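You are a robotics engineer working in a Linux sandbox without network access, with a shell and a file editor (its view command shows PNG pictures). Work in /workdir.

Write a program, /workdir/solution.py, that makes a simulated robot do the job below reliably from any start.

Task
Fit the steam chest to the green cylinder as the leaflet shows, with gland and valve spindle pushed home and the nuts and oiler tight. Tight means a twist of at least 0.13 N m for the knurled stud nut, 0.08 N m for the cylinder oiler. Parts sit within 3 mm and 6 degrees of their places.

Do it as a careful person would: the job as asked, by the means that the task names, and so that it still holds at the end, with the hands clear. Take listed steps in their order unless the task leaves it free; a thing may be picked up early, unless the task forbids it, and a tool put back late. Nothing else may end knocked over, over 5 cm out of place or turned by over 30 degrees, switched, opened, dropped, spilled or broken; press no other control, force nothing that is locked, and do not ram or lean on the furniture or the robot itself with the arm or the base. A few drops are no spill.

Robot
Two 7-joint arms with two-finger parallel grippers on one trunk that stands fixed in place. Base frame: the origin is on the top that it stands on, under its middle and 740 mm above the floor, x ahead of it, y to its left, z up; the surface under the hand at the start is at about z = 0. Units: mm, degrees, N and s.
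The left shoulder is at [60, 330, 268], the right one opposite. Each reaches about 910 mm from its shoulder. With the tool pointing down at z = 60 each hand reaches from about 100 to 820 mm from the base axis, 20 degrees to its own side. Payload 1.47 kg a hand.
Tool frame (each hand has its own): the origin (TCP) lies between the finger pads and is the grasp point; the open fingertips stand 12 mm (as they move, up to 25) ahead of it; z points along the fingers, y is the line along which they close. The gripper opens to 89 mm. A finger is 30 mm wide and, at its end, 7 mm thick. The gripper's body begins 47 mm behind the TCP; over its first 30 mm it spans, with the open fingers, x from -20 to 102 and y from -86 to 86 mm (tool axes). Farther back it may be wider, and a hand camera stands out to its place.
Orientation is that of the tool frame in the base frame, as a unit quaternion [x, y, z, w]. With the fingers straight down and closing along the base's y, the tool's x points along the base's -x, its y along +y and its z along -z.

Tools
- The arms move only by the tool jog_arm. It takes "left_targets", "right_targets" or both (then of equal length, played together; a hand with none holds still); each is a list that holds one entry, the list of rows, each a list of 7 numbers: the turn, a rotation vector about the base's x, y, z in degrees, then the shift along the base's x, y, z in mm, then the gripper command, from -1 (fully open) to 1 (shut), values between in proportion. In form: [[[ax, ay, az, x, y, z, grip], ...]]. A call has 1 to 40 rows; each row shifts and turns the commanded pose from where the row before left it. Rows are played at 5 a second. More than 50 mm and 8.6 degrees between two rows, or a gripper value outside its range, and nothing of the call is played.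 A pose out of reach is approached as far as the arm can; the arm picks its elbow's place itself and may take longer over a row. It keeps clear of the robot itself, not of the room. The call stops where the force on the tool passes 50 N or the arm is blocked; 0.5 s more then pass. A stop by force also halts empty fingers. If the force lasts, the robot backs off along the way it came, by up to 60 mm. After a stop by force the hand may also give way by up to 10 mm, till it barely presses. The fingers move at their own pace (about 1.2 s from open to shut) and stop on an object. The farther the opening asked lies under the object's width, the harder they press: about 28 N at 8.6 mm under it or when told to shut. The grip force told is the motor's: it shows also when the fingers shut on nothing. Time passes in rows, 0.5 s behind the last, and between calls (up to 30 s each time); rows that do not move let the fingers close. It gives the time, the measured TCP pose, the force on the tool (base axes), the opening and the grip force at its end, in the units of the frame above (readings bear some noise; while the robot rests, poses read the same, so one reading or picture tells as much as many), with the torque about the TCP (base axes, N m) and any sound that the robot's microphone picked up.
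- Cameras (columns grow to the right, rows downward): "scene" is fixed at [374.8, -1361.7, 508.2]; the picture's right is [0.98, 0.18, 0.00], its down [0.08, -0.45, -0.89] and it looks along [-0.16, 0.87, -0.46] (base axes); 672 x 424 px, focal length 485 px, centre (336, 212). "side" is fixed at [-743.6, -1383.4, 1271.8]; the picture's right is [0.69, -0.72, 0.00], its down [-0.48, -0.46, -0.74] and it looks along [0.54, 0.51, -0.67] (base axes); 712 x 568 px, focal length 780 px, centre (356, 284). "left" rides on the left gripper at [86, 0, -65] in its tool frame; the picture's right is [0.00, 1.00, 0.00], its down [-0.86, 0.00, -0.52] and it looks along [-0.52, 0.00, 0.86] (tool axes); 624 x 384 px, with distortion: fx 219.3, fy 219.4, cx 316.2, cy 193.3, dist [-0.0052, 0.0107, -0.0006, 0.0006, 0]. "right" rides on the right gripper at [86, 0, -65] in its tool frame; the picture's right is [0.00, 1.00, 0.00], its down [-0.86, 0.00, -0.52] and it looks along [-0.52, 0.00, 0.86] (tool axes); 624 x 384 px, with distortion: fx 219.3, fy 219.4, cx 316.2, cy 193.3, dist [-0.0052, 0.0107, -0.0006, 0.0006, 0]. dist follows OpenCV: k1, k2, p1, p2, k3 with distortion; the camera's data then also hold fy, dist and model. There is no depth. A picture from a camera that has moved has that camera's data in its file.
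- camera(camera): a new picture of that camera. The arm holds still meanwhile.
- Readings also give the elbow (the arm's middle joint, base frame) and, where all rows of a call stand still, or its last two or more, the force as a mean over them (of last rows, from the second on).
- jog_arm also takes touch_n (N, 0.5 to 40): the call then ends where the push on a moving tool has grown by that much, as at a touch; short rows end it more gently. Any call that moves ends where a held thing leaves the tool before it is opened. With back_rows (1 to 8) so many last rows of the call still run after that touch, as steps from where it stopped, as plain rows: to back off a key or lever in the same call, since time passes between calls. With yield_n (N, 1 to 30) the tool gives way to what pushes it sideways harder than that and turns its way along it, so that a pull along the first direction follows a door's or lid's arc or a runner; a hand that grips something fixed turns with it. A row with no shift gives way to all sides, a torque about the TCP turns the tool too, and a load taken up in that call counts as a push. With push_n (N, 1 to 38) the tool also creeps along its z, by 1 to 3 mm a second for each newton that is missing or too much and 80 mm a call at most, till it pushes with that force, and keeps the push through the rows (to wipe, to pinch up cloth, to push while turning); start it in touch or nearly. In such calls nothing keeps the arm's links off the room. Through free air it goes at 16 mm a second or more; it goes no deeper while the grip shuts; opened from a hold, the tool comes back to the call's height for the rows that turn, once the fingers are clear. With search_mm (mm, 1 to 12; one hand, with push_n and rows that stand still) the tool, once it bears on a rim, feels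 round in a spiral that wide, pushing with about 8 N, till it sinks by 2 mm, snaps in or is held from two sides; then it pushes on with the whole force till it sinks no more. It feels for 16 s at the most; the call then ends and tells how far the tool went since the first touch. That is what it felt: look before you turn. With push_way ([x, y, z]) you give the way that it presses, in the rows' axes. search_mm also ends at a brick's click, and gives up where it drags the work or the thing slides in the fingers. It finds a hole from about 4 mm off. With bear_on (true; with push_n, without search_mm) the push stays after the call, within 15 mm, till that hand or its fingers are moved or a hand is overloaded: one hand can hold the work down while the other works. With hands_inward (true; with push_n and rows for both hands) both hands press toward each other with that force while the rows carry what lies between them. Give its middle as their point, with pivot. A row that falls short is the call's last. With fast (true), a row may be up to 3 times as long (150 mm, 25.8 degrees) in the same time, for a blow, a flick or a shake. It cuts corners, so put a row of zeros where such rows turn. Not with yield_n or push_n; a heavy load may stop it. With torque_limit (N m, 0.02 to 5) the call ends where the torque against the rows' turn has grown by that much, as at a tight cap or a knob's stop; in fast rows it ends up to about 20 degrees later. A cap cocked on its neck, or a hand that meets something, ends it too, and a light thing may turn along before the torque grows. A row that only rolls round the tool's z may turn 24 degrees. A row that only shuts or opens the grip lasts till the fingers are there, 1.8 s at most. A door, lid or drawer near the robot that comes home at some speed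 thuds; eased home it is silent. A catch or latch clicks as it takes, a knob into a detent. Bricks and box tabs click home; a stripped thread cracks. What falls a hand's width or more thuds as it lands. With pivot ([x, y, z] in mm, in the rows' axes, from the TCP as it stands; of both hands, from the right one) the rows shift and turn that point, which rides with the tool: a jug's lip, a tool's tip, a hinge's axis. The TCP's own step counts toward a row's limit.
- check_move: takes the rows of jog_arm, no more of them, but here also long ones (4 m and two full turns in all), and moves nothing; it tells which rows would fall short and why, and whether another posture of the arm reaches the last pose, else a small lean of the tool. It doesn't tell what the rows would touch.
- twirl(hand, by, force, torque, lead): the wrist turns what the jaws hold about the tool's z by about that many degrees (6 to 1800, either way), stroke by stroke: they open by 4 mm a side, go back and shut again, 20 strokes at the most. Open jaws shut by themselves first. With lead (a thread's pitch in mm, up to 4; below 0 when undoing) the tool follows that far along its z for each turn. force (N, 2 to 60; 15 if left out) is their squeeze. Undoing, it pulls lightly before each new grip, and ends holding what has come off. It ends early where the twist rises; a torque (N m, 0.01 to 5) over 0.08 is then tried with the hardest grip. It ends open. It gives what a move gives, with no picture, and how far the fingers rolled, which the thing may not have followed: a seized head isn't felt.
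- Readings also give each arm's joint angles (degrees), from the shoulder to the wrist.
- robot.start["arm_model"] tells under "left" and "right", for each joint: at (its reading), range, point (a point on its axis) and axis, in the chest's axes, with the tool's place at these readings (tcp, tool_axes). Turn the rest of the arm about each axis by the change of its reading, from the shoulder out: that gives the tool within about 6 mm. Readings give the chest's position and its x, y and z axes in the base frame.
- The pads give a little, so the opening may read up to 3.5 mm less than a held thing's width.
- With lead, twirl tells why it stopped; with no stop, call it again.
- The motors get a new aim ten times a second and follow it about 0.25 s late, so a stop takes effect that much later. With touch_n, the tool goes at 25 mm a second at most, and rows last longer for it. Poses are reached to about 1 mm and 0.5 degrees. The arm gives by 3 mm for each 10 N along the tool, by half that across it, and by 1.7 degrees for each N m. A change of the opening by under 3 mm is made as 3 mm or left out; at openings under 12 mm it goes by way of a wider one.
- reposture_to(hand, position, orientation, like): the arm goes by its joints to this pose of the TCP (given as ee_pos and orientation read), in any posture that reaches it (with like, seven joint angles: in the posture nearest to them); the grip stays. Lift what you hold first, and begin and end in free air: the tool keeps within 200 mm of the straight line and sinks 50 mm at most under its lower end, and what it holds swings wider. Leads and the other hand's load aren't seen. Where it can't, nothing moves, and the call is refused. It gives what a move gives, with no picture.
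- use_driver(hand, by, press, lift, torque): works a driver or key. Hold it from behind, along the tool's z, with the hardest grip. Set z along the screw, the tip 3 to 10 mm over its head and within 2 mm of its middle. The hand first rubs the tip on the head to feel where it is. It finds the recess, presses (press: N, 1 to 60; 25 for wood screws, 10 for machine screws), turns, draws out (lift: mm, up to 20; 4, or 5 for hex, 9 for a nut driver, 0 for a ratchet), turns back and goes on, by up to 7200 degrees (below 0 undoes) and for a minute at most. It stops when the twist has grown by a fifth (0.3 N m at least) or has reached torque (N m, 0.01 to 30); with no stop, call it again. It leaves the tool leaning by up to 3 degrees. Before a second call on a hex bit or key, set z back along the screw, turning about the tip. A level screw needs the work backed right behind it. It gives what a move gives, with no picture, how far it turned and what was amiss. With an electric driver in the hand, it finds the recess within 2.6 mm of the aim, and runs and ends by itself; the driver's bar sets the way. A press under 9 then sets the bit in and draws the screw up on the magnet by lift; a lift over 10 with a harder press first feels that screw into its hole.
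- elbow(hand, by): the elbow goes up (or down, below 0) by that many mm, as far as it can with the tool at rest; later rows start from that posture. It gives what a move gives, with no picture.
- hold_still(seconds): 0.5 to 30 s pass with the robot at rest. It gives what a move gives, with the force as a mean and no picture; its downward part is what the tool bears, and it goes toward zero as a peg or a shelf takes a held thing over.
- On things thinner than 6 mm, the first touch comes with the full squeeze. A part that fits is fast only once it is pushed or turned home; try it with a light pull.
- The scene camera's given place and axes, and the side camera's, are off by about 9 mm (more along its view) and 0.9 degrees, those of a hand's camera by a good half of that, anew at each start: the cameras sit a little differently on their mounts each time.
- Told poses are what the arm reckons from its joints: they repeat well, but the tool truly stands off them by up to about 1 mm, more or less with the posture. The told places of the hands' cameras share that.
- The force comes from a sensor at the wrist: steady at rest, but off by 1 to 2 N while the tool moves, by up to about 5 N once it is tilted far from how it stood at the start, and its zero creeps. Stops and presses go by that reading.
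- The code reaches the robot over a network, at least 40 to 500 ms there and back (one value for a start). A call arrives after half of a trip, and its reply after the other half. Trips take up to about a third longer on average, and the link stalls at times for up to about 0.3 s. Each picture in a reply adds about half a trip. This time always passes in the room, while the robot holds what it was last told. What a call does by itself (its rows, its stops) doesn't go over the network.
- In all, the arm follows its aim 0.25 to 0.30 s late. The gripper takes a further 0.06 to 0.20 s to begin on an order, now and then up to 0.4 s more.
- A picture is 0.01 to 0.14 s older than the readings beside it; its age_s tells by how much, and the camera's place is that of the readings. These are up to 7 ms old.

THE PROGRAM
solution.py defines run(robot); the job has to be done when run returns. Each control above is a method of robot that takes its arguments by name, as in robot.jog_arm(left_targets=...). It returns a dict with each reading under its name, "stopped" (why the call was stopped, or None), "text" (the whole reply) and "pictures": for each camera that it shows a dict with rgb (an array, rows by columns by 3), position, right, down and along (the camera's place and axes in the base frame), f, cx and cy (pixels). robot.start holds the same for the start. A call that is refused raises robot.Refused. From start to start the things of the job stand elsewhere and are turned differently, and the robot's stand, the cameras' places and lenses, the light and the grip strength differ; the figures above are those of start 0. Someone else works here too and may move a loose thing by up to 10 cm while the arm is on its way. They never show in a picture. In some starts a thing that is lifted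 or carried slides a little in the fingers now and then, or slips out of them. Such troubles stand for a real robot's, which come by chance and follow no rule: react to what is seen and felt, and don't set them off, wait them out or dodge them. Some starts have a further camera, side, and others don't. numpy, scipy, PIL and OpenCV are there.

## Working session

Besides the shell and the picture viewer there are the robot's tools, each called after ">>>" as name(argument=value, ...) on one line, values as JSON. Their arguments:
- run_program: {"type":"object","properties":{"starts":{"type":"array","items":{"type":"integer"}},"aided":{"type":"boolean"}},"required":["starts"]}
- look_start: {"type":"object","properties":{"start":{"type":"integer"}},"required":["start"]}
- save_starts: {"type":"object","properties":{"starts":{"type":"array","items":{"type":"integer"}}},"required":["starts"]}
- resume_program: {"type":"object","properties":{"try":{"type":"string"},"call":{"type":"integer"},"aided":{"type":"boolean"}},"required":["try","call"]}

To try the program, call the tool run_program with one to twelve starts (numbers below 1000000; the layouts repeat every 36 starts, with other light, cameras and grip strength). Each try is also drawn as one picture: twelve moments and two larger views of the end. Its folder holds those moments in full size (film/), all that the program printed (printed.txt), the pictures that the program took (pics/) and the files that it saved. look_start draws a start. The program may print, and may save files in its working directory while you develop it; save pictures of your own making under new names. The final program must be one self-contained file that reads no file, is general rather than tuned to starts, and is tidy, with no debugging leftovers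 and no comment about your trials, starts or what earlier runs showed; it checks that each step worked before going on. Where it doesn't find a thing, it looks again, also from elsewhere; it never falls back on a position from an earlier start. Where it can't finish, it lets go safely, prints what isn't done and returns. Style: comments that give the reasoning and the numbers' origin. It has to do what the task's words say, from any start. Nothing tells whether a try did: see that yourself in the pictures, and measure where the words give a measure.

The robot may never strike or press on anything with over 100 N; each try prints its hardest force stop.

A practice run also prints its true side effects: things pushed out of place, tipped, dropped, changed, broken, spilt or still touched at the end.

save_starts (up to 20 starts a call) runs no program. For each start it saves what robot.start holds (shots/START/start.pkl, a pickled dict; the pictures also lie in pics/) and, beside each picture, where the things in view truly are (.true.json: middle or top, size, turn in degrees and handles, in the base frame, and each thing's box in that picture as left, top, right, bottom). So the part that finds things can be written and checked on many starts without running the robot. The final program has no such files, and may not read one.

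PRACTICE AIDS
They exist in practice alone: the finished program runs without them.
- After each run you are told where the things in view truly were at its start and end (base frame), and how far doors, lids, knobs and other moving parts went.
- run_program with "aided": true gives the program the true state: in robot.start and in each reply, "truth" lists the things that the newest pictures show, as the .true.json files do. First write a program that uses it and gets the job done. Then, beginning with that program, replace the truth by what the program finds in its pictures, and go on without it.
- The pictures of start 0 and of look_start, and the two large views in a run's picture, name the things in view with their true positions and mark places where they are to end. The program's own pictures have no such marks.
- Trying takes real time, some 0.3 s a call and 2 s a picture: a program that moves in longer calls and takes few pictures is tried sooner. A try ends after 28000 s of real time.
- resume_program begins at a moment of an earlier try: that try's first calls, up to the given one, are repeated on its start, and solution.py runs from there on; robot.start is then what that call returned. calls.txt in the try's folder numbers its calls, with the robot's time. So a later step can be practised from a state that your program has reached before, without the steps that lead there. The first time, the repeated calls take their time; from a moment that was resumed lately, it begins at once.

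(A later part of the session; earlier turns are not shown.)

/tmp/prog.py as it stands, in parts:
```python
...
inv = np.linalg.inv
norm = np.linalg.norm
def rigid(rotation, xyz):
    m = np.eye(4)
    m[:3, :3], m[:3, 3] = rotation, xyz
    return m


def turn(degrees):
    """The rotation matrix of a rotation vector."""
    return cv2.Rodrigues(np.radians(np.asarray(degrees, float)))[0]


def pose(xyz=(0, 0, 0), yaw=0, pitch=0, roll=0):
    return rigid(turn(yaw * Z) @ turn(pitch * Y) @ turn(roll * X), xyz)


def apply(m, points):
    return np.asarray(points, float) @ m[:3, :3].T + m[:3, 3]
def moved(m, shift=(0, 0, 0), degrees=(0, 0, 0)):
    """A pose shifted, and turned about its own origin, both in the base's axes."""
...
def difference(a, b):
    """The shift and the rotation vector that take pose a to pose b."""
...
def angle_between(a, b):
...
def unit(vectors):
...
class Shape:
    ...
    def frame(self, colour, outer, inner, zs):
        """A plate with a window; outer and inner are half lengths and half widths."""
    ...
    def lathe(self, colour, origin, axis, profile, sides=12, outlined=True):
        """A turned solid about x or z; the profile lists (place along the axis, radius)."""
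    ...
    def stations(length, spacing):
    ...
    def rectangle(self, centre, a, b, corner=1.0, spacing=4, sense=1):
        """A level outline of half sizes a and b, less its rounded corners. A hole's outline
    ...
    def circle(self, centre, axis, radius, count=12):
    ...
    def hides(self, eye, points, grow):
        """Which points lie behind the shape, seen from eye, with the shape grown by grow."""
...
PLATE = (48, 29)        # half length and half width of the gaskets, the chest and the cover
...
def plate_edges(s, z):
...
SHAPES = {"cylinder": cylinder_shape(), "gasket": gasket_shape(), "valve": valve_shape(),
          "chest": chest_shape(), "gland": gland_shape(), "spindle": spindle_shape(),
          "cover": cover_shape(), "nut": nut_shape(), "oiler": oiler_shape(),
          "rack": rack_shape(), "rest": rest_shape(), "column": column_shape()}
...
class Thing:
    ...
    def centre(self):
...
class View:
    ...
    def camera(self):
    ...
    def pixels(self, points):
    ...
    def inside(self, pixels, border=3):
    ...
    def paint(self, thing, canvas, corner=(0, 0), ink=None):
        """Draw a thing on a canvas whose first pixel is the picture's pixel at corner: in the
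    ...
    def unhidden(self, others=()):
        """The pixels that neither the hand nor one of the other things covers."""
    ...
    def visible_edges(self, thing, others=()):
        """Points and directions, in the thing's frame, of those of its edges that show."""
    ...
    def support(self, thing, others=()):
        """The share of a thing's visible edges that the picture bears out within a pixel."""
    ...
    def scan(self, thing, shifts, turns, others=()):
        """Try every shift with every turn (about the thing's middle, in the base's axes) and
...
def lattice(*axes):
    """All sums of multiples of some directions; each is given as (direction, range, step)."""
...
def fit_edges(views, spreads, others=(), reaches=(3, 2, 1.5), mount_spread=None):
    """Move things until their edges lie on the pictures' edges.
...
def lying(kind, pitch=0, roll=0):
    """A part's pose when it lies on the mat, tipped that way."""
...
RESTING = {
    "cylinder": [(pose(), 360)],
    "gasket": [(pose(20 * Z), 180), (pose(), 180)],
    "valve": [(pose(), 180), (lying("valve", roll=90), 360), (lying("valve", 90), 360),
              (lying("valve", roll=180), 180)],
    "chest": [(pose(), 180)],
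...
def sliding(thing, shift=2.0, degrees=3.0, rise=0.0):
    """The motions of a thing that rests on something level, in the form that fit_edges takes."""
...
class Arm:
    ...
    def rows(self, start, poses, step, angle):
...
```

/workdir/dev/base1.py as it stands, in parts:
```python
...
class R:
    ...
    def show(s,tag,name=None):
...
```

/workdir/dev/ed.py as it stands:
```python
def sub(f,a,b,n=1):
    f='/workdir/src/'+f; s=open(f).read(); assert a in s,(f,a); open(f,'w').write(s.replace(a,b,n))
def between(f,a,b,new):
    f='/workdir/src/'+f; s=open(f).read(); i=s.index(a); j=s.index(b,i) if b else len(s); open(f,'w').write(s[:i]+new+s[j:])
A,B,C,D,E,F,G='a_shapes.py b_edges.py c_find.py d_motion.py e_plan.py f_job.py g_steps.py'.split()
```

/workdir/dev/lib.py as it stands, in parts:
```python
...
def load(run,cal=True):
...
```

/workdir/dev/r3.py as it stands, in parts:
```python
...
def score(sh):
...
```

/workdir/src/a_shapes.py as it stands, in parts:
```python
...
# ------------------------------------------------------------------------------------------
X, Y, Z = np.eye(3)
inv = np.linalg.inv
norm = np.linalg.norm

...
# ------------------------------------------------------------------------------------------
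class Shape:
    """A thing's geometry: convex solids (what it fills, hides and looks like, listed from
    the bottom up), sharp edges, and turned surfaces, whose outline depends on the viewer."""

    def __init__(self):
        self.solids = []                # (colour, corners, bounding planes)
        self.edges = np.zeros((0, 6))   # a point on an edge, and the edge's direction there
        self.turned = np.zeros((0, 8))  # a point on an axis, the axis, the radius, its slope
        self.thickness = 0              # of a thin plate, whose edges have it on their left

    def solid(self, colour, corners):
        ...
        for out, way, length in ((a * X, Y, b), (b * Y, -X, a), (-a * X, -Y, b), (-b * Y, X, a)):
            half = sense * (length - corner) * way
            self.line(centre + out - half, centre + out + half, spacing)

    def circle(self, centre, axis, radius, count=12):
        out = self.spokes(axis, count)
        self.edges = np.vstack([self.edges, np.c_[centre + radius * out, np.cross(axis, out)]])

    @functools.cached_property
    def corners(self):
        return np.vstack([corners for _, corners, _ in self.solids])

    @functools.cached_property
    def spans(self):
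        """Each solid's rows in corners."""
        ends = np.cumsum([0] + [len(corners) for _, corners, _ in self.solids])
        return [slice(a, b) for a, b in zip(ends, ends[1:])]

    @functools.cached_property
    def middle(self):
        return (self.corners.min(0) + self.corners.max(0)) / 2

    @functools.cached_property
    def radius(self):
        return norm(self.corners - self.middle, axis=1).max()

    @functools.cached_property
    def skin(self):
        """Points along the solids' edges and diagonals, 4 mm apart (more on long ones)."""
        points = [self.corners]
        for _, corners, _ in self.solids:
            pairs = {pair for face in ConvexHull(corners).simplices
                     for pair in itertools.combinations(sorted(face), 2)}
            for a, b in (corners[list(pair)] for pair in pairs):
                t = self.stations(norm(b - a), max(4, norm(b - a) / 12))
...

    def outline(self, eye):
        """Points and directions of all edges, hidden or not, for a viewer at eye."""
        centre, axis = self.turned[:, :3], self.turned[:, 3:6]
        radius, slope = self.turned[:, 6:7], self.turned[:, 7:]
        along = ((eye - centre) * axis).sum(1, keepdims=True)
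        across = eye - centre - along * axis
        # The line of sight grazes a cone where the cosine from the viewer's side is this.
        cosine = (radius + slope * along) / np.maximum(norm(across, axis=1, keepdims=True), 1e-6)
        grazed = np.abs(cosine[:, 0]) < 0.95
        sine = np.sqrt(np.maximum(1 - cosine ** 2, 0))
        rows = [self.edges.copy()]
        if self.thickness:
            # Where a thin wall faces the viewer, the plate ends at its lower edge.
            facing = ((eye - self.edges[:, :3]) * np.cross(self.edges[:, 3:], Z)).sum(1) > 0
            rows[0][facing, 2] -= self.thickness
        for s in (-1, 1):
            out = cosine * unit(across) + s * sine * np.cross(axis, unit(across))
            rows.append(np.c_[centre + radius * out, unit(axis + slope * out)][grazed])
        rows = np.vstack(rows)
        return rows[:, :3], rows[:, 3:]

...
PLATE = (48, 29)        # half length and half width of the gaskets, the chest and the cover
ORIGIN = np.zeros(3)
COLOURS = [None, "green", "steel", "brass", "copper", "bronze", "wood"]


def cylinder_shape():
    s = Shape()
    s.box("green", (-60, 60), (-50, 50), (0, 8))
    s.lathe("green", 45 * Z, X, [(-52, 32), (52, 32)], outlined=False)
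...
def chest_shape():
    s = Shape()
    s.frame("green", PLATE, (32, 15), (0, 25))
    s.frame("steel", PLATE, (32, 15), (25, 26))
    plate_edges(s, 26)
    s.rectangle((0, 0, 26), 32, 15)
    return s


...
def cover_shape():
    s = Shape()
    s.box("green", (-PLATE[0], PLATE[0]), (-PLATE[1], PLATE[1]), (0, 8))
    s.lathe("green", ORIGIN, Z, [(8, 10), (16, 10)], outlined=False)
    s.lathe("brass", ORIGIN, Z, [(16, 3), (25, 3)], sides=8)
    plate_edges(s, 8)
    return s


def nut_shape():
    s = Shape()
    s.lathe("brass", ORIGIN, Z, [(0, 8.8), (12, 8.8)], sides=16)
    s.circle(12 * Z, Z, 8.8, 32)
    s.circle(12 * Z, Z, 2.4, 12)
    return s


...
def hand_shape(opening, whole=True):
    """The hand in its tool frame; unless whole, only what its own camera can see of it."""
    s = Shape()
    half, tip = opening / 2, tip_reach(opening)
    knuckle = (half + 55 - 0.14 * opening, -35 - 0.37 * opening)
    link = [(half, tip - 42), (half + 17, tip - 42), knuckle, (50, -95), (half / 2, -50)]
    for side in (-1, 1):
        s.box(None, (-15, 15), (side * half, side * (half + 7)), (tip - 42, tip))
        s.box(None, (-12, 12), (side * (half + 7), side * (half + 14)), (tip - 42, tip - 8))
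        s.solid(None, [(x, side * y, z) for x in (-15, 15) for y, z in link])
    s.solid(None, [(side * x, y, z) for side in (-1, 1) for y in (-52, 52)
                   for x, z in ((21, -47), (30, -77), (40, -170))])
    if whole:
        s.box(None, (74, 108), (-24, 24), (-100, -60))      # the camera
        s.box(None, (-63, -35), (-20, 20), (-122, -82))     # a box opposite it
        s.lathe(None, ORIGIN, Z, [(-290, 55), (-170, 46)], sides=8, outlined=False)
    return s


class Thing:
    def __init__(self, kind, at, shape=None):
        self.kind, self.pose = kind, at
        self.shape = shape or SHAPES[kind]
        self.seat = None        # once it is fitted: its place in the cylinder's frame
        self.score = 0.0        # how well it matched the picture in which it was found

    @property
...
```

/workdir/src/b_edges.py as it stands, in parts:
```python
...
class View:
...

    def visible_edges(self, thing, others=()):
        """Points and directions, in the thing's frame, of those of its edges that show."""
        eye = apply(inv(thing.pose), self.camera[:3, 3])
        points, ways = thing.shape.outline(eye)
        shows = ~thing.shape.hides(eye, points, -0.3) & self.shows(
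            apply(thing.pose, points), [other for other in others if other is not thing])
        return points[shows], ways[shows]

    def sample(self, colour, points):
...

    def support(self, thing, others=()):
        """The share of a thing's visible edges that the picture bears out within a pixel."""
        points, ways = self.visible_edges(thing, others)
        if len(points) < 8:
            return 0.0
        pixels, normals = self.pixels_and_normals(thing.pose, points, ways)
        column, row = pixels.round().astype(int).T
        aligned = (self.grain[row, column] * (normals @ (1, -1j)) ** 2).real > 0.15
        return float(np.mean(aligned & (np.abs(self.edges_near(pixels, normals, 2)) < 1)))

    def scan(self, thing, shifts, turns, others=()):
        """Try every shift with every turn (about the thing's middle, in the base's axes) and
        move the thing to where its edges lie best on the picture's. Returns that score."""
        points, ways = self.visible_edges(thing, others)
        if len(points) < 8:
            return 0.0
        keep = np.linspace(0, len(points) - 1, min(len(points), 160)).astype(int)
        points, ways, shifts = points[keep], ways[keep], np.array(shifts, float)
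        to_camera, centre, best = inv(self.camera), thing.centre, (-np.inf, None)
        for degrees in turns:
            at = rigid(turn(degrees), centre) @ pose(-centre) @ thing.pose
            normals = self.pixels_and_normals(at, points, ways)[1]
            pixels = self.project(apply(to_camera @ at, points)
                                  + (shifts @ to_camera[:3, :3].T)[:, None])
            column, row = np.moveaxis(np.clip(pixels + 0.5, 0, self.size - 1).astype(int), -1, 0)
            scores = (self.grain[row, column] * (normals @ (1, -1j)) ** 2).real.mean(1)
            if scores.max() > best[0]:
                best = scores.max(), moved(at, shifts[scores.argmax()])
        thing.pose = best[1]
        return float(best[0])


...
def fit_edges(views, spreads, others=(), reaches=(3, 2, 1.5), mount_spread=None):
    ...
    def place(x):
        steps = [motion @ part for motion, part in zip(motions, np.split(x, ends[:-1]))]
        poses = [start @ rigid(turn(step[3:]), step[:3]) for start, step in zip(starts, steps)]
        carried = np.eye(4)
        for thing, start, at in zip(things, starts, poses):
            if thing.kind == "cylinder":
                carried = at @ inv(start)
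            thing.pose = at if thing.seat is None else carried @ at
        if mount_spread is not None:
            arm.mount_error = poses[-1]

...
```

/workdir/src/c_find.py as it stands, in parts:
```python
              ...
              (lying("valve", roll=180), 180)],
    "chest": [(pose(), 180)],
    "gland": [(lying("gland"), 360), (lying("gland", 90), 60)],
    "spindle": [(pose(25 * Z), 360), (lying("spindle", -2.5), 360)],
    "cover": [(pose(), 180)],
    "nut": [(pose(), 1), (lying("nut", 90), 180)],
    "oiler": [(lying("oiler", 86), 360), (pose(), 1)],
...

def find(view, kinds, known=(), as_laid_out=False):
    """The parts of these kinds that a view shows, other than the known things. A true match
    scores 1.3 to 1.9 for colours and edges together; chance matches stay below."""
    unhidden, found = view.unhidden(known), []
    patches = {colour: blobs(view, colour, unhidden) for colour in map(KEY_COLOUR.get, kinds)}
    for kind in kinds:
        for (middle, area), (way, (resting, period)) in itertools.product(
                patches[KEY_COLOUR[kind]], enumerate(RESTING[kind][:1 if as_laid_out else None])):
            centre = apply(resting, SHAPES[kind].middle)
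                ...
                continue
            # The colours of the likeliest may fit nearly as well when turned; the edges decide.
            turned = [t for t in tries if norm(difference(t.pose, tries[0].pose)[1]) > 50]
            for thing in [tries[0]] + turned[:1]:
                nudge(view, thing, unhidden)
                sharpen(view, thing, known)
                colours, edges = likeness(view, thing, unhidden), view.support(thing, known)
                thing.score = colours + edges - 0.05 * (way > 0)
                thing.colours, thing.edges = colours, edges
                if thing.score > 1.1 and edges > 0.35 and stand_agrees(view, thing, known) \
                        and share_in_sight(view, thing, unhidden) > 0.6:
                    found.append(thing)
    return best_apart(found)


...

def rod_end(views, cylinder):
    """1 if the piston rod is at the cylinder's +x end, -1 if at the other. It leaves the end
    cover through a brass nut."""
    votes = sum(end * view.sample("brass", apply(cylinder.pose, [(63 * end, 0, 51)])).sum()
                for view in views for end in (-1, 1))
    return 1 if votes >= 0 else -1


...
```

```bash
cd /workdir; f() { sed 's/ \[.head pan.*//; s/jog_a //; s/, /,/g; s/  */ /g; s/ e \[[^]]*\]//; s/stopped in row//; s/ T \[[^]]*\]//; s/the force on the tool changed by as much as was asked.*/TOUCH/' | cut -c1-${1:-150}; }; for r in 044_start1 044_start44; do echo "-- $r"; grep -v "every row is in" runs/$r/log.txt | grep -B4 "SETBACK" | f 190; done; grep "seated" runs/044_start44/log.txt | f 100; grep -h "slide oiler\|slide nut" runs/044_*/log.txt | f 50 | awk '{printf "%s %s; ",$3,$4}'
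```

```text
-- 044_start1
532 camera left
534 1114s l 1 [ 170. -204.8 81.6 -18.2 0.2 0.1] F [-0.1,0.0,0.3] w 31.6 J7 -115.0 
535 1117s l 14 {'touch_n': 6} [ 169.8 -204.9 26.8 -18.1 0.2 0.1] F [0.3,-0.2,0.4] w 31.6 J7 -113.4 
536 1119s l 1 [ 169.9 -205.1 27. -18.1 0.2 0.1] F [0.2,0.0,0.5] w 0.0 J7 -113.4 
 # SETBACK the fingers did not close on the nut as they should
-- 044_start44
236 391s r 1 [296.1 13.3 108.9 -89.8 0.3 -0.2] F [0.7,-2.7,-4.0] w 58.0 J7 -3.7 
237 392s r 1 [296.1 13.4 108.8 -89.8 0.5 -0.2] F [-0.9,-6.5,-0.4] w 58.0 J7 -3.7 
238 393s r 1 [296.1 13.4 108.8 -89.8 0.5 -0.2] F [-0.4,-8.4,-2.3] w 58.0 J7 -3.7 
239 394s r 1 [296.1 13.4 108.8 -89.8 0.5 -0.2] F [-0.3,-11.3,-1.0] w 58.0 J7 -3.7 
 # SETBACK the chest does not stay in its place
--
283 camera right
285 472s r 1 [ 117.7 -102.7 81.5 -70.4 -0.1 0.1] F [-0.1,0.3,0.1] w 37.2 J7 -63.7 
286 476s r 14 {'touch_n': 6} [ 117.9 -103.1 27.1 -70.4 0. 0. ] F [0.1,0.3,0.2] w 37.2 J7 -56.1 
287 477s r 1 [ 117.9 -103.1 27.1 -70.4 0. 0.2] F [0.2,0.3,0.2] w 0.0 J7 -56.1 
 # SETBACK the fingers did not close on the gland as they should
--
413 694s r 39 [102.5 82.4 80.6 -53. -55. 0. ] F [-0.6,0.0,-0.1] w 71.5 J7 -16.4 
414 camera right
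416 700s r 1 [105. 82.6 81.3 -53.6 -55. -0.3] F [-0.3,0.2,0.2] w 71.5 J7 -16.2 
417 704s r 14 {'touch_n': 6} [101.8 81.2 28.8 -53.1 -55.2 -0. ] F [-0.3,0.1,0.3] w 71.5 J7 -14.8 ['the right forearm leant on something,up to 17 N']
 # SETBACK the arm fell short of its aim
418 704s r 1 [101.9 81.8 28.6 -53.1 -55.4 0. ] F [-0.2,0.0,0.2] w 83.5 J7 -14.6 ['the right forearm leant on something,up to 19 N']
419 706s r 3 [105.3 82.1 36.4 -53.7 -55.2 -0.1] F [-0.2,0.0,0.3] w 83.5 J7 -14.7 ['the right forearm leant on something,up to 19 N']
 # SETBACK2 the arm fell short of its aim
421 712s r 2 [104.3 82.1 81.3 -53.4 -54.8 -0.6] F [0.0,0.3,0.0] w 71.5 J7 -17.0 
422 camera right
424 717s r 1 [105.5 82.4 80.9 -52.6 -55.1 0.6] F [-0.2,0.1,0.1] w 71.5 J7 -17.0 
425 721s r 14 {'touch_n': 6} [102. 82.2 28.3 -53.3 -55.1 -0.2] F [0.0,-0.1,0.3] w 71.5 J7 -14.5 ['the right forearm leant on something,up to 19 N']
 # SETBACK the fingers met something on the way to the cover
 # seated gasket [-0.6 -0.41 -0.33] [-0.24 0.21 0.23] 1.0 0.96 [295.15 16.42 0.12 -89.92 0.09 0. ]
 # seated valve [-0.41 1.64 -0.08] [ 1.15 0.08 -0.37] 0.75 0.9 [296.09 17.39 -2.2 -89.78 -0.03 0.07]
 # seated valve [0.05 0.11 1.36] [-2.57 -0.31 -0.44] 1.0 0.9 [296.23 17.29 -2.82 -89.65 -0.03 0.02]
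 # seated valve [-0.08 -0.45 0.83] [-2.46 0.05 -0.44] 0.91 0.91 [295.64 17.28 -2.45 -89.62 -0.01 -0.
 # seated chest [0.57 0.51 2.36] [-0.79 -1.3 -0.45] 0.79 0.6 [297.33 16.22 -2.88 -89.56 0.04 -0. ]
 # seated chest [ 1.11 -0. 2.08] [-0.28 -0.51 -0.23] 0.98 0.63 [297.35 16.37 -2.74 -89.64 0.05 -0.01
 # seated chest [ 0.94 -0.27 2.2 ] [-0.32 -0.4 -0.66] 0.96 0.62 [297.36 16.57 -2.66 -89.55 0.02 -0. 
 # seated chest [ 0.91 -0.22 1.93] [-0.24 -0.45 -0.71] 0.98 0.62 [297.57 16.71 -2.46 -89.51 0.02 -0.
 # seated chest [-0.39 0.79 -0.19] [ 0.12 -0.25 -0.09] 0.95 0.63 [297.32 16.24 -0.03 -89.7 -0.02 -0.
 # seated gland [-0.16 1.1 -0.12] [-0.11 0.84 0.11] 0.88 0.48 [297.92 16.16 -0.29 -89.85 0. -0.02]
 # seated spindle [1.99 1.02 0.1 ] [-0. -0.86 0.32] 0.6 0.33 [297.88 15.61 0.37 -89.81 0.03 0.05]
 # seated spindle [-0.45 0.56 0.27] [-0. -0.09 -0.04] 0.62 0.34 [297.78 16.19 0.16 -90.03 0.04 -0.02
 # seated gasket [-1.07 -1.78 -1.24] [ 0.16 -0.04 0.32] 0.99 0.9 [297.57 17.72 0.96 -89.71 0.01 -0.0
 # seated cover [1.8 0.48 2.08] [-0.23 -0.66 -0.54] 0.72 0.74 [298.69 17.11 -0.43 -88.63 -0.05 0.05]
 # seated cover [-0.44 0.48 0.16] [-0.4 -0.11 -0.21] 0.86 0.8 [298.97 17.46 -0.72 -88.77 -0.04 0.03]
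 # seated nut [-0.19 -0.12 -0.1 ] [-0. 0.53 0. ] 1.0 0.72 [298.76 17.15 0.36 -89.19 -0.03 -0. ]
 # seated nut [ 0.16 -0.12 0.16] [-0.25 0.48 -0. ] 1.0 0.84 [298.29 16.96 -0.37 -89.03 0. 0. ]
 # seated nut [-0.02 -0.01 0.14] [-0.56 0.56 -0. ] 1.0 0.84 [298.56 16.97 0.16 -89.05 -0.04 0. ]
 # seated nut [ 0.25 -0.44 -0.12] [-0.09 0.27 0. ] 1.0 0.84 [299.03 17.23 0.36 -89.04 0. 0.07]
 # seated oiler [-0.99 0.67 1.43] [-0.23 0.83 -0. ] 0.79 0.78 [298.91 16.88 0.26 -89.1 -0. -0. ]
nut 14.3; nut 13.2; nut 5.0; nut 14.4; nut 5.2; nut 13.1; nut 5.2; nut 14.5; nut 14.3; nut 13.1; nut 5.3; oiler 9.1; oiler 5.8; nut 17.1; nut 16.3; nut 7.8; nut 7.7; nut 13.0; nut 5.1; nut 12.9; nut 5.3; nut 12.8; nut 4.9; oiler 8.0; oiler 5.4; nut 16.4; nut 16.3; nut 16.3; nut 16.3; nut 16.3; nut 15.9; nut 16.1; nut 16.0; nut 15.8; nut 15.8; nut 15.9; nut 13.7; nut 6.9; nut 6.8; nut 15.7; nut 6.4; nut 14.1; nut 6.2; nut 14.9; nut 6.1; oiler 6.4; nut 5.2; nut 13.1; nut 5.3; nut 13.9; nut 4.9; nut 13.8; nut 5.5; oiler 5.1; 
```

```bash
cd /workdir; python - <<'E'
import pickle,numpy as np
np.set_printoptions(precision=2,suppress=True,linewidth=150)
s=pickle.load(open('shots/8/start.pkl','rb'))
m=s['arm_model']['right']
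for k,v in m.items(): print(k,np.array(v).tolist() if k!='axis' else np.round(v,2).tolist())
print(s['right_elbow'],s['chest position'])
E
grep -h "leant" runs/*/log.txt | sed 's/.*\(the [a-z]* [a-z ]* leant[^]]*\).*/\1/' | sort | uniq -c | sort -rn | head; grep -l leant runs/*/log.txt; ls runs/044_start44/pics | tail -3; grep -n "^417 " runs/044_start44/calls.txt
```

```text
at [81.72, -27.11, -49.61, 123.19, -20.95, 76.14, -139.34]
range [[-175.0, 175.0], [-116.0, 118.0], [-175.0, 175.0], [-3.0, 181.0], [-175.0, 175.0], [-95.0, 178.0], [-175.0, 175.0]]
point [[60.0, -330.0, 0.0], [60.0, -330.0, 0.0], [40.8, -462.1, 260.8], [84.7, -437.9, 276.3], [368.1, -230.9, 264.3], [368.1, -230.9, 264.3], [425.7, -181.4, 167.3]]
axis [[0.0, 0.0, 1.0], [-0.99, 0.14, 0.0], [-0.07, -0.45, 0.89], [-0.54, 0.76, 0.35], [0.74, 0.63, -0.24], [-0.65, 0.76, 0.0], [-0.0, -0.0, -1.0]]
slides [False, False, False, False, False, False, False]
tcp [425.6, -181.4, 17.5]
tool_axes [[-1.0, -0.0003, 0.0005], [-0.0003, 1.0, -0.0004], [-0.0005, -0.0004, -1.0]]
[85.0, -437.8, 544.1] [0.1, 0.0, 268.0]
      4 the right forearm leant on something, up to 19 N'
      2 the right forearm leant on something, up to 17 N'
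      1 the right forearm leant on something, up to 8 N'
      1 the right forearm leant on something, up to 12 N'
      1 the right forearm leant on something, up to 11 N'
runs/044_start44/log.txt
879_right.png
921_right.json
921_right.png
417:417 703.5 s jog_arm
```

View /workdir/runs/044_start44/film.png

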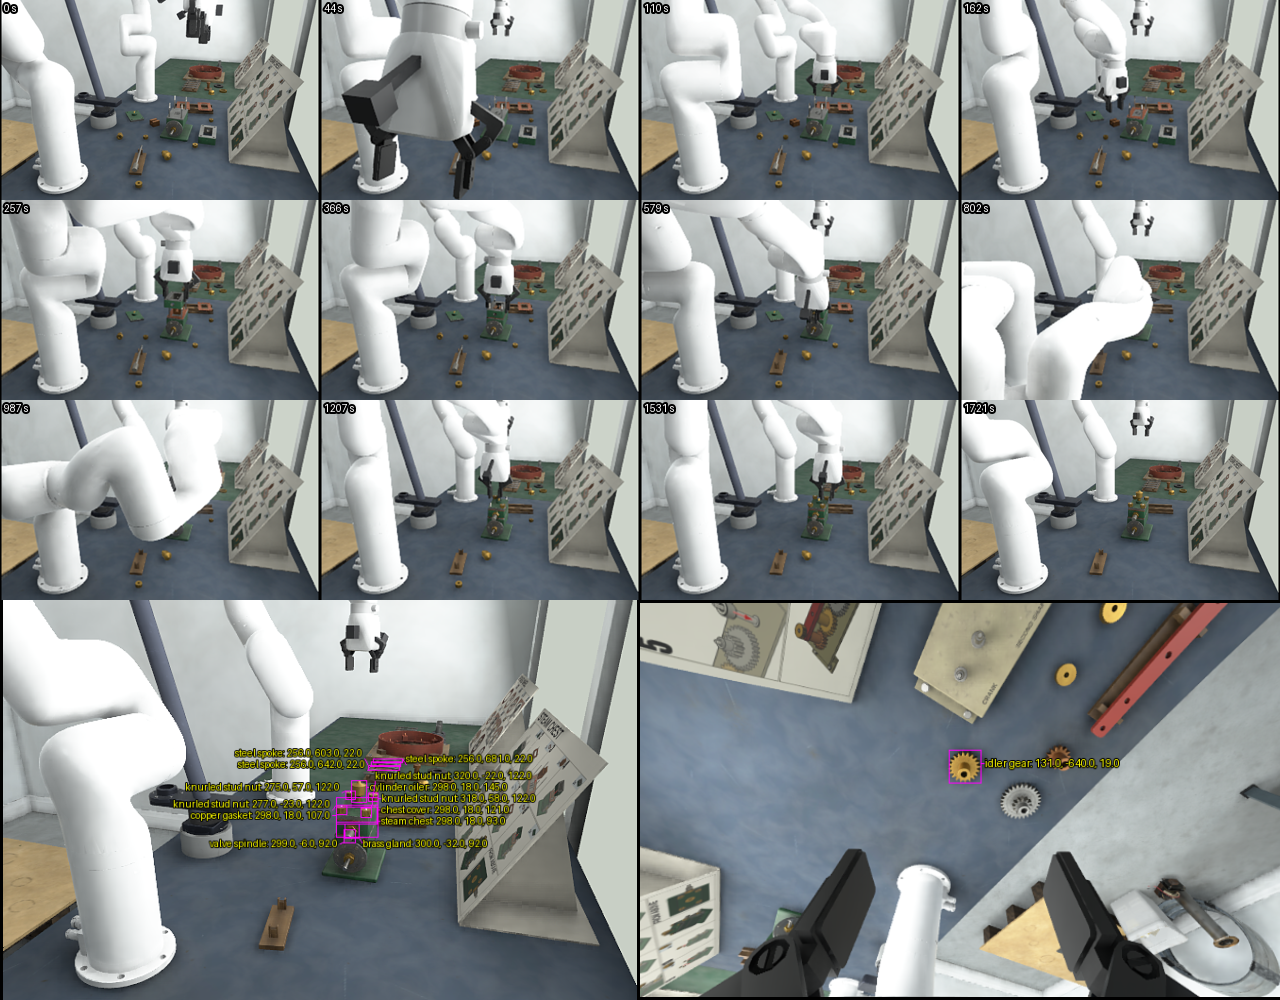

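```bash
cd /workdir; cp -r src /tmp/src_044; cat > /tmp/e1.py <<'E'
exec(open('/workdir/dev/ed.py').read())
# ---- shapes
sub(A,'''        self.thickness = 0              # of a thin plate, whose edges have it on their left
''','''        self.underside = self.edges     # edges that only count when seen from below the top
        self.thickness = 0              # of a thin plate, whose edges have it on their left
''')
sub(A,'''    @functools.cached_property
    def corners(self):''','''    def repeat_edges_underneath(self):
        self.underside = self.edges * (1, 1, 0, 1, 1, 1)

    @functools.cached_property
    def corners(self):''')
sub(A,'''    def outline(self, eye):
''','''    @functools.cached_property
    def surface(self):
        """Points scattered evenly over the outside: their places, normals and colours' numbers,
        and for each of the DIRECTIONS, which of them show from there."""
        rng = np.random.default_rng(0)
        hulls = [(COLOURS.index(colour) + 1, ConvexHull(c)) for colour, c, _ in self.solids]
        numbers, faces, normals = map(np.array, zip(*(
            (number, hull.points[face], plane[:3]) for number, hull in hulls
            for face, plane in zip(hull.simplices, hull.equations))))
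        areas = norm(np.cross(faces[:, 1] - faces[:, 0], faces[:, 2] - faces[:, 0]), axis=1)
        chosen = np.searchsorted(np.cumsum(areas), self.stations(400, 1) * areas.sum())
        points = np.einsum("nc,ncx->nx", rng.dirichlet((1, 1, 1), len(chosen)), faces[chosen])
        shown = np.array([~self.hides(self.middle + 250 * way, points + 0.3 * normals[chosen], 0)
                          for way in DIRECTIONS])
        outside = shown.any(0)
        return points[outside], normals[chosen][outside], numbers[chosen][outside], shown[:, outside]

    def outline(self, eye):
''')
sub(A,'''            rows[0][facing, 2] -= self.thickness
''','''            rows[0][facing, 2] -= self.thickness
        if eye[2] < self.edges[:, 2].max():
            rows.append(self.underside)
''')
sub(A,'''class Shape:
''','''COLOURS = [None, "green", "steel", "brass", "copper", "bronze", "wood"]
DIRECTIONS = Rotation.random(200, random_state=0).apply(Z)


class Shape:
''')
sub(A,'''ORIGIN = np.zeros(3)
COLOURS = [None, "green", "steel", "brass", "copper", "bronze", "wood"]
''','')
sub(A,'''X, Y, Z = np.eye(3)
''','''X, Y, Z = np.eye(3)
ORIGIN = np.zeros(3)
''')
sub(A,'''    s.frame("green", PLATE, (32, 15), (0, 25))
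    s.frame("steel", PLATE, (32, 15), (25, 26))
    plate_edges(s, 26)
    s.rectangle((0, 0, 26), 32, 15)
''','''    s.frame("green", PLATE, (32, 15), (0, 25))
    s.frame("steel", PLATE, (32, 15), (25, 26))
    plate_edges(s, 26)
    s.rectangle((0, 0, 26), 32, 15)
    s.repeat_edges_underneath()
''')
sub(A,'''    plate_edges(s, 8)
''','''    plate_edges(s, 8)
    s.repeat_edges_underneath()
''')
sub(A,'''    s.circle(12 * Z, Z, 2.4, 12)
''','''    s.circle(12 * Z, Z, 2.4, 12)
    s.repeat_edges_underneath()
''')
sub(A,'''        s.lathe(None, ORIGIN, Z, [(-290, 55), (-170, 46)], sides=8, outlined=False)
''','''        s.lathe(None, ORIGIN, Z, [(-200, 50), (-170, 46)], sides=8, outlined=False)
        # The forearm ends 76 mm beside the tool's axis, on a side that the robot chooses.
        s.lathe(None, ORIGIN, Z, [(-295, 100), (-247, 125), (-200, 100)], outlined=False)
''')
sub(A,'''        self.seat = None        # once it is fitted: its place in the cylinder's frame
        self.score = 0.0        # how well it matched the picture in which it was found
''','''        self.score = 0.0        # how well it matched the pictures in which it was found
        self.lost = False       # then the pose only tells where it was last known to be
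        self.stand = None       # the wood on which it was laid out, until it is taken off
        self.failed_grips = []  # an arm and a tool pose each
        self.step = None        # once it is fitted: the step of the leaflet
''')
# ---- edges
sub(B,'''    def support(self, thing, others=()):
        """The share of a thing's visible edges that the picture bears out within a pixel."""
        points, ways = self.visible_edges(thing, others)
''','''    def support(self, thing, others=(), riders=()):
        """The share of a thing's visible edges that the picture bears out within a pixel."""
        points, ways = self.visible_edges(thing, others, riders)
''')
sub(B,'''    def visible_edges(self, thing, others=()):
        """Points and directions, in the thing's frame, of those of its edges that show."""
''','''    def visible_edges(self, thing, others=(), riders=()):
        """Points and directions, in the thing's frame, of those of its edges that show, and
        of those of any things that ride on it."""
''')
sub(B,'''        return points[shows], ways[shows]
''','''        points, ways = points[shows], ways[shows]
        for rider in riders:
            relative, more = inv(thing.pose) @ rider.pose, self.visible_edges(rider, others)
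            points = np.vstack([points, apply(relative, more[0])])
            ways = np.vstack([ways, more[1] @ relative[:3, :3].T])
        return points, ways
''')
sub(B,'''    def scan(self, thing, shifts, turns, others=()):
        """Try every shift with every turn (about the thing's middle, in the base's axes) and
        move the thing to where its edges lie best on the picture's. Returns that score."""
        points, ways = self.visible_edges(thing, others)
        if len(points) < 8:
            return 0.0
''','''    def scan(self, thing, shifts, turns, others=(), riders=()):
        """Try every shift with every turn (about the thing's middle, in the base's axes) and
        move the thing, with its riders, to where their edges lie best on the picture's."""
        points, ways = self.visible_edges(thing, others, riders)
        if len(points) < 8:
            return
''')
sub(B,'''        thing.pose = best[1]
        return float(best[0])
''','''        carry(thing, riders, best[1])


def carry(thing, riders, to):
    motion = to @ inv(thing.pose)
    for one in (thing, *riders):
        one.pose = motion @ one.pose
''')
sub(B,"thing.pose = at if thing.seat is None else carried @ at","thing.pose = at if thing.step is None else carried @ at")
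# ---- find
sub(C,'''    "chest": [(pose(), 180)],
''','''    "chest": [(pose(), 180), (lying("chest", roll=90), 360), (lying("chest", 90), 360)],
''')
sub(C,'''    "cover": [(pose(), 180)],
''','''    "cover": [(pose(), 180), (lying("cover", roll=149), 360), (lying("cover", 160), 360),
              (lying("cover", 90), 360)],
''')
sub(C,'''                thing.colours, thing.edges = colours, edges
''','')
sub(C,'''def find(view, kinds''','''def perched(thing):
    """Whether a part lies on or against something other than the mat or its stand."""
    return not any(angle_between(thing.pose[2, :3], resting[2, :3]) < 1
                   and abs(thing.pose[2, 3] - resting[2, 3]) < 0.5
                   for resting, _ in RESTING[thing.kind])


def find(view, kinds''')
sub(C,'''def rod_end(views, cylinder):''','''def evidence(view, known):
    """For each colour's number, how much each pixel speaks for an unknown thing of that colour,
    rather than for the mat or a known thing. A known thing may hide it, so it counts less."""
    canvas = np.zeros(view.rgb.shape[:2], np.uint8)
    for thing in sorted(known, key=lambda t: t.centre[2]):
        if apply(inv(view.camera), thing.centre)[2] > 0:
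            view.paint(thing, canvas)
    seen = np.array([view.colours["mat"], np.maximum(view.colours["steel"], 0.5)]
                    + [view.colours[colour] for colour in COLOURS[1:]], np.float32)
    expected = np.max([cv2.dilate((canvas == number).astype(np.uint8), np.ones((3, 3))) * picture
                       for number, picture in enumerate(seen)], 0)
    gain = np.maximum(seen - expected - 0.15, np.where(canvas > 0, -0.25, -0.8))
    return (gain * (view.unhidden() & view.inside(np.indices(view.size).T))).astype(np.float32)


def look_up(view, gain, numbers, points):
    column, row = np.moveaxis(np.clip(view.pixels(points) + 0.5, 0, view.size - 1).astype(int), -1, 0)
    return gain[numbers, row, column]


def likely_places(views, gains, shape, around):
    """The four places within 180 mm where the views agree best on an unexplained patch of a
    shape's size, in each of its main colours."""
    places = lattice((X, 180, 6), (Y, 180, 6), (Z, 78, 6)) + (*around[:2], 82)
    numbers = np.flatnonzero(np.bincount(shape.surface[2]) > 0.1 * len(shape.surface[2]))
    votes = np.zeros(len(places))
    for view, gain in zip(views, gains):
        blur = 0.4 * shape.radius * view.focal[0] / 220
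        patches = np.array([cv2.GaussianBlur(g, (0, 0), blur) - cv2.GaussianBlur(g, (0, 0), 3 * blur)
                            for g in np.maximum(gain[numbers], 0)])
        vote = look_up(view, patches, np.arange(len(numbers))[:, None], places)
        votes += np.sqrt(np.maximum(vote, 0)).prod(0) ** (1 / len(numbers))
    chosen = []
    for _ in range(4):
        chosen.append(places[votes.argmax()])
        votes[norm(places - chosen[-1], axis=1) < shape.radius + 10] = 0
    return np.array(chosen)


def colour_fit(views, gains, shape, rotations, centres):
    """For many poses at once: the evidence that the shape covers, per usual area of it."""
    points, normals, numbers, shown = shape.surface
    points = (points - shape.middle) @ rotations.transpose(0, 2, 1) + centres[:, None]
    total = 0
    for view, gain in zip(views, gains):
        eye = unit(np.einsum("hji,hj->hi", rotations, view.camera[:3, 3] - centres))
        areas = np.maximum(eye @ normals.T, 0) * shown[(eye @ DIRECTIONS.T).argmax(1)]
        total += 4 * (areas * look_up(view, gain, numbers, points)).mean(1)
    return total / len(views)


def evolve(views, gains, shape, rotations, places, axes):
    """Start from each rotation near one of the places, and improve the best 24 of these poses
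    by random changes that grow smaller, turning about the given axes only. Returns those poses
    and their colour_fit, the best first."""
    rng, kept, brood = np.random.default_rng(0), 24, 24
    size = 2 + 0.12 * shape.radius
    centres = rng.choice(places, len(rotations)) + size * rng.normal(size=(len(rotations), 3))
    best = np.argsort(-colour_fit(views, gains, shape, rotations, centres))[:kept]
    for spread in np.geomspace(1, 0.1, 14):
        shifts, turns = spread * rng.normal(size=(2, kept * brood, 3)) \\
            * (np.arange(kept * brood) % brood > 0)[:, None]
        centres = centres[best].repeat(brood, 0) + 0.7 * size * shifts
        rotations = Rotation.from_rotvec(12 * turns * axes, degrees=True).as_matrix() \\
            @ rotations[best].repeat(brood, 0)
        scores = colour_fit(views, gains, shape, rotations, centres)
        best = scores.reshape(kept, brood).argmax(1) + brood * np.arange(kept)
    return [(rigid(rotations[i], centres[i]) @ pose(-shape.middle), scores[i])
            for i in sorted(best, key=lambda i: -scores[i])]


def make_out(views, kind, around, known):
    """Find a part that may have fallen anyhow, from views from several sides; None if they
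    don't show it. It is taken to lie in one of its usual ways unless another fits clearly better."""
    shape, gains = SHAPES[kind], [evidence(view, known) for view in views]
    places, found = likely_places(views, gains, shape, around), []
    searches = [(np.array([turn(yaw * Z) @ at[:3, :3] for yaw in np.arange(0, 360, 0.6)]), Z)
                for at in {at[2, :3].tobytes(): at for at, _ in RESTING[kind]}.values()]
    for rotations, axes in searches + [(Rotation.random(4000, random_state=0).as_matrix(), X + Y + Z)]:
        level, tried = axes is Z, []
        for at, colours in evolve(views, gains, shape, rotations, places, axes):
            if len(tried) < (2 if level else 5) and colours > 0.1 and all(
                    norm(np.r_[difference(at, other)]) > 12 for other in tried):
                tried.append(at)
                thing = Thing(kind, at)
                if kind == "gasket" and at[2, 2] < 0:       # it is the same on both sides
                    thing.pose = at @ pose(2 * Z, roll=180)
                fit_edges(views, {thing: sliding(thing, rise=2) if level else [2, 2, 2, 4, 4, 4]},
                          known, reaches=(5, 4, 3, 2, 1.5))
                for resting, _ in RESTING[kind] if level else ():
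                    drop = thing.pose[2, 3] - resting[2, 3]
                    if angle_between(thing.pose[2, :3], resting[2, :3]) < 1 and abs(drop) < 2.5:
                        thing.pose = moved(thing.pose, -drop * Z)
                edges = np.mean(sorted(view.support(thing, known) for view in views)[-2:])
                colours = colour_fit(views, gains, shape, thing.pose[None, :3, :3],
                                     thing.centre[None])[0]
                thing.score = edges + colours + 0.08 * level + 0.08 * (not perched(thing))
                thing.detail = (edges, colours, level)
                if edges > 0.4 and colours > 0.1:
                    found.append(thing)
    make_out.found = found
    return max(found, key=lambda thing: thing.score, default=None)


def rod_end(views, cylinder):''')
E
python /tmp/e1.py; sed -n '/^86 /,/^98 /p' runs/044_start41/log.txt | grep -v check | cut -c1-150
```

```text
86 163s jog_a l 3  [188.1 188.8  62.3 127.8   9.9  -0. ] e [-0.1  0.1  0.7] F [0.0, 0.2, -1.0] T [-0.04, -0.01, 0.01] w 28.4 J7 -0.4  
88 166s jog_a l 10  [296.1  45.1 169.5  89.7  10.1   0.2] e [-0.3 -0.3  0.2] F [-0.3, 0.4, -1.3] T [-0.06, -0.02, 0.0] w 28.4 J7 -32.7  
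89 camera left
   # assembly [296.62  15.38  -0.14 -90.19   0.     0.04] [0.75, 0.98]
90 168s jog_a l 2  [295.9   9.2 170.   89.7  10.1   0.1] e [-0.3 -0.6  0.7] F [-0.1, 0.1, -1.0] T [-0.02, -0.01, 0.0] w 28.4 J7 -30.4  
91 170s jog_a l 11 {'touch_n': 5} [296.3   9.5 117.3  89.7  10.1   0.2] e [ 0.1 -0.3 -0.1] F [-0.3, -0.2, -1.2] T [0.03, -0.04, 0.0] w 28.4 J7 -29.6  
92 173s jog_a l 9 {'touch_n': 3} [296.2   9.4 109.6  89.7  10.    0.1] e [-0.  -0.3  2.2] F [-0.1, -0.1, 0.0] T [-0.01, -0.04, 0.01] w 28.4 J7 -29.5 s
   # slide valve 0.3 [ 0.2   0.1   1.2  -0.04  0.    0.01]
93 174s jog_a l 1  [296.2   9.4 109.6  89.7  10.    0.1] e [0. 0. 0.] F [0.1, 0.0, 0.2] T [-0.01, 0.0, 0.02] w 40.0 J7 -29.5  
94 176s jog_a l 3  [296.3   9.6 119.6  89.7  10.    0.1] e [0.1 0.2 0. ] F [-0.1, 0.1, -0.2] T [0.0, 0.0, 0.0] w 40.0 J7 -29.7  
95 177s jog_a l 3  [295.8   9.4 154.3  89.8   9.9   0. ] e [-0.5 -0.2 -0.3] F [-0.2, 0.3, 0.0] T [-0.04, -0.02, 0.0] w 40.0 J7 -30.2  
97 178s jog_a l 2  [296.4  46.  164.4  89.6   9.8  -0. ] e [-0.2  0.2 -0.1] F [-0.2, -0.1, 0.4] T [0.01, -0.02, 0.02] w 88.8 J7 -32.9  
98 camera left
```

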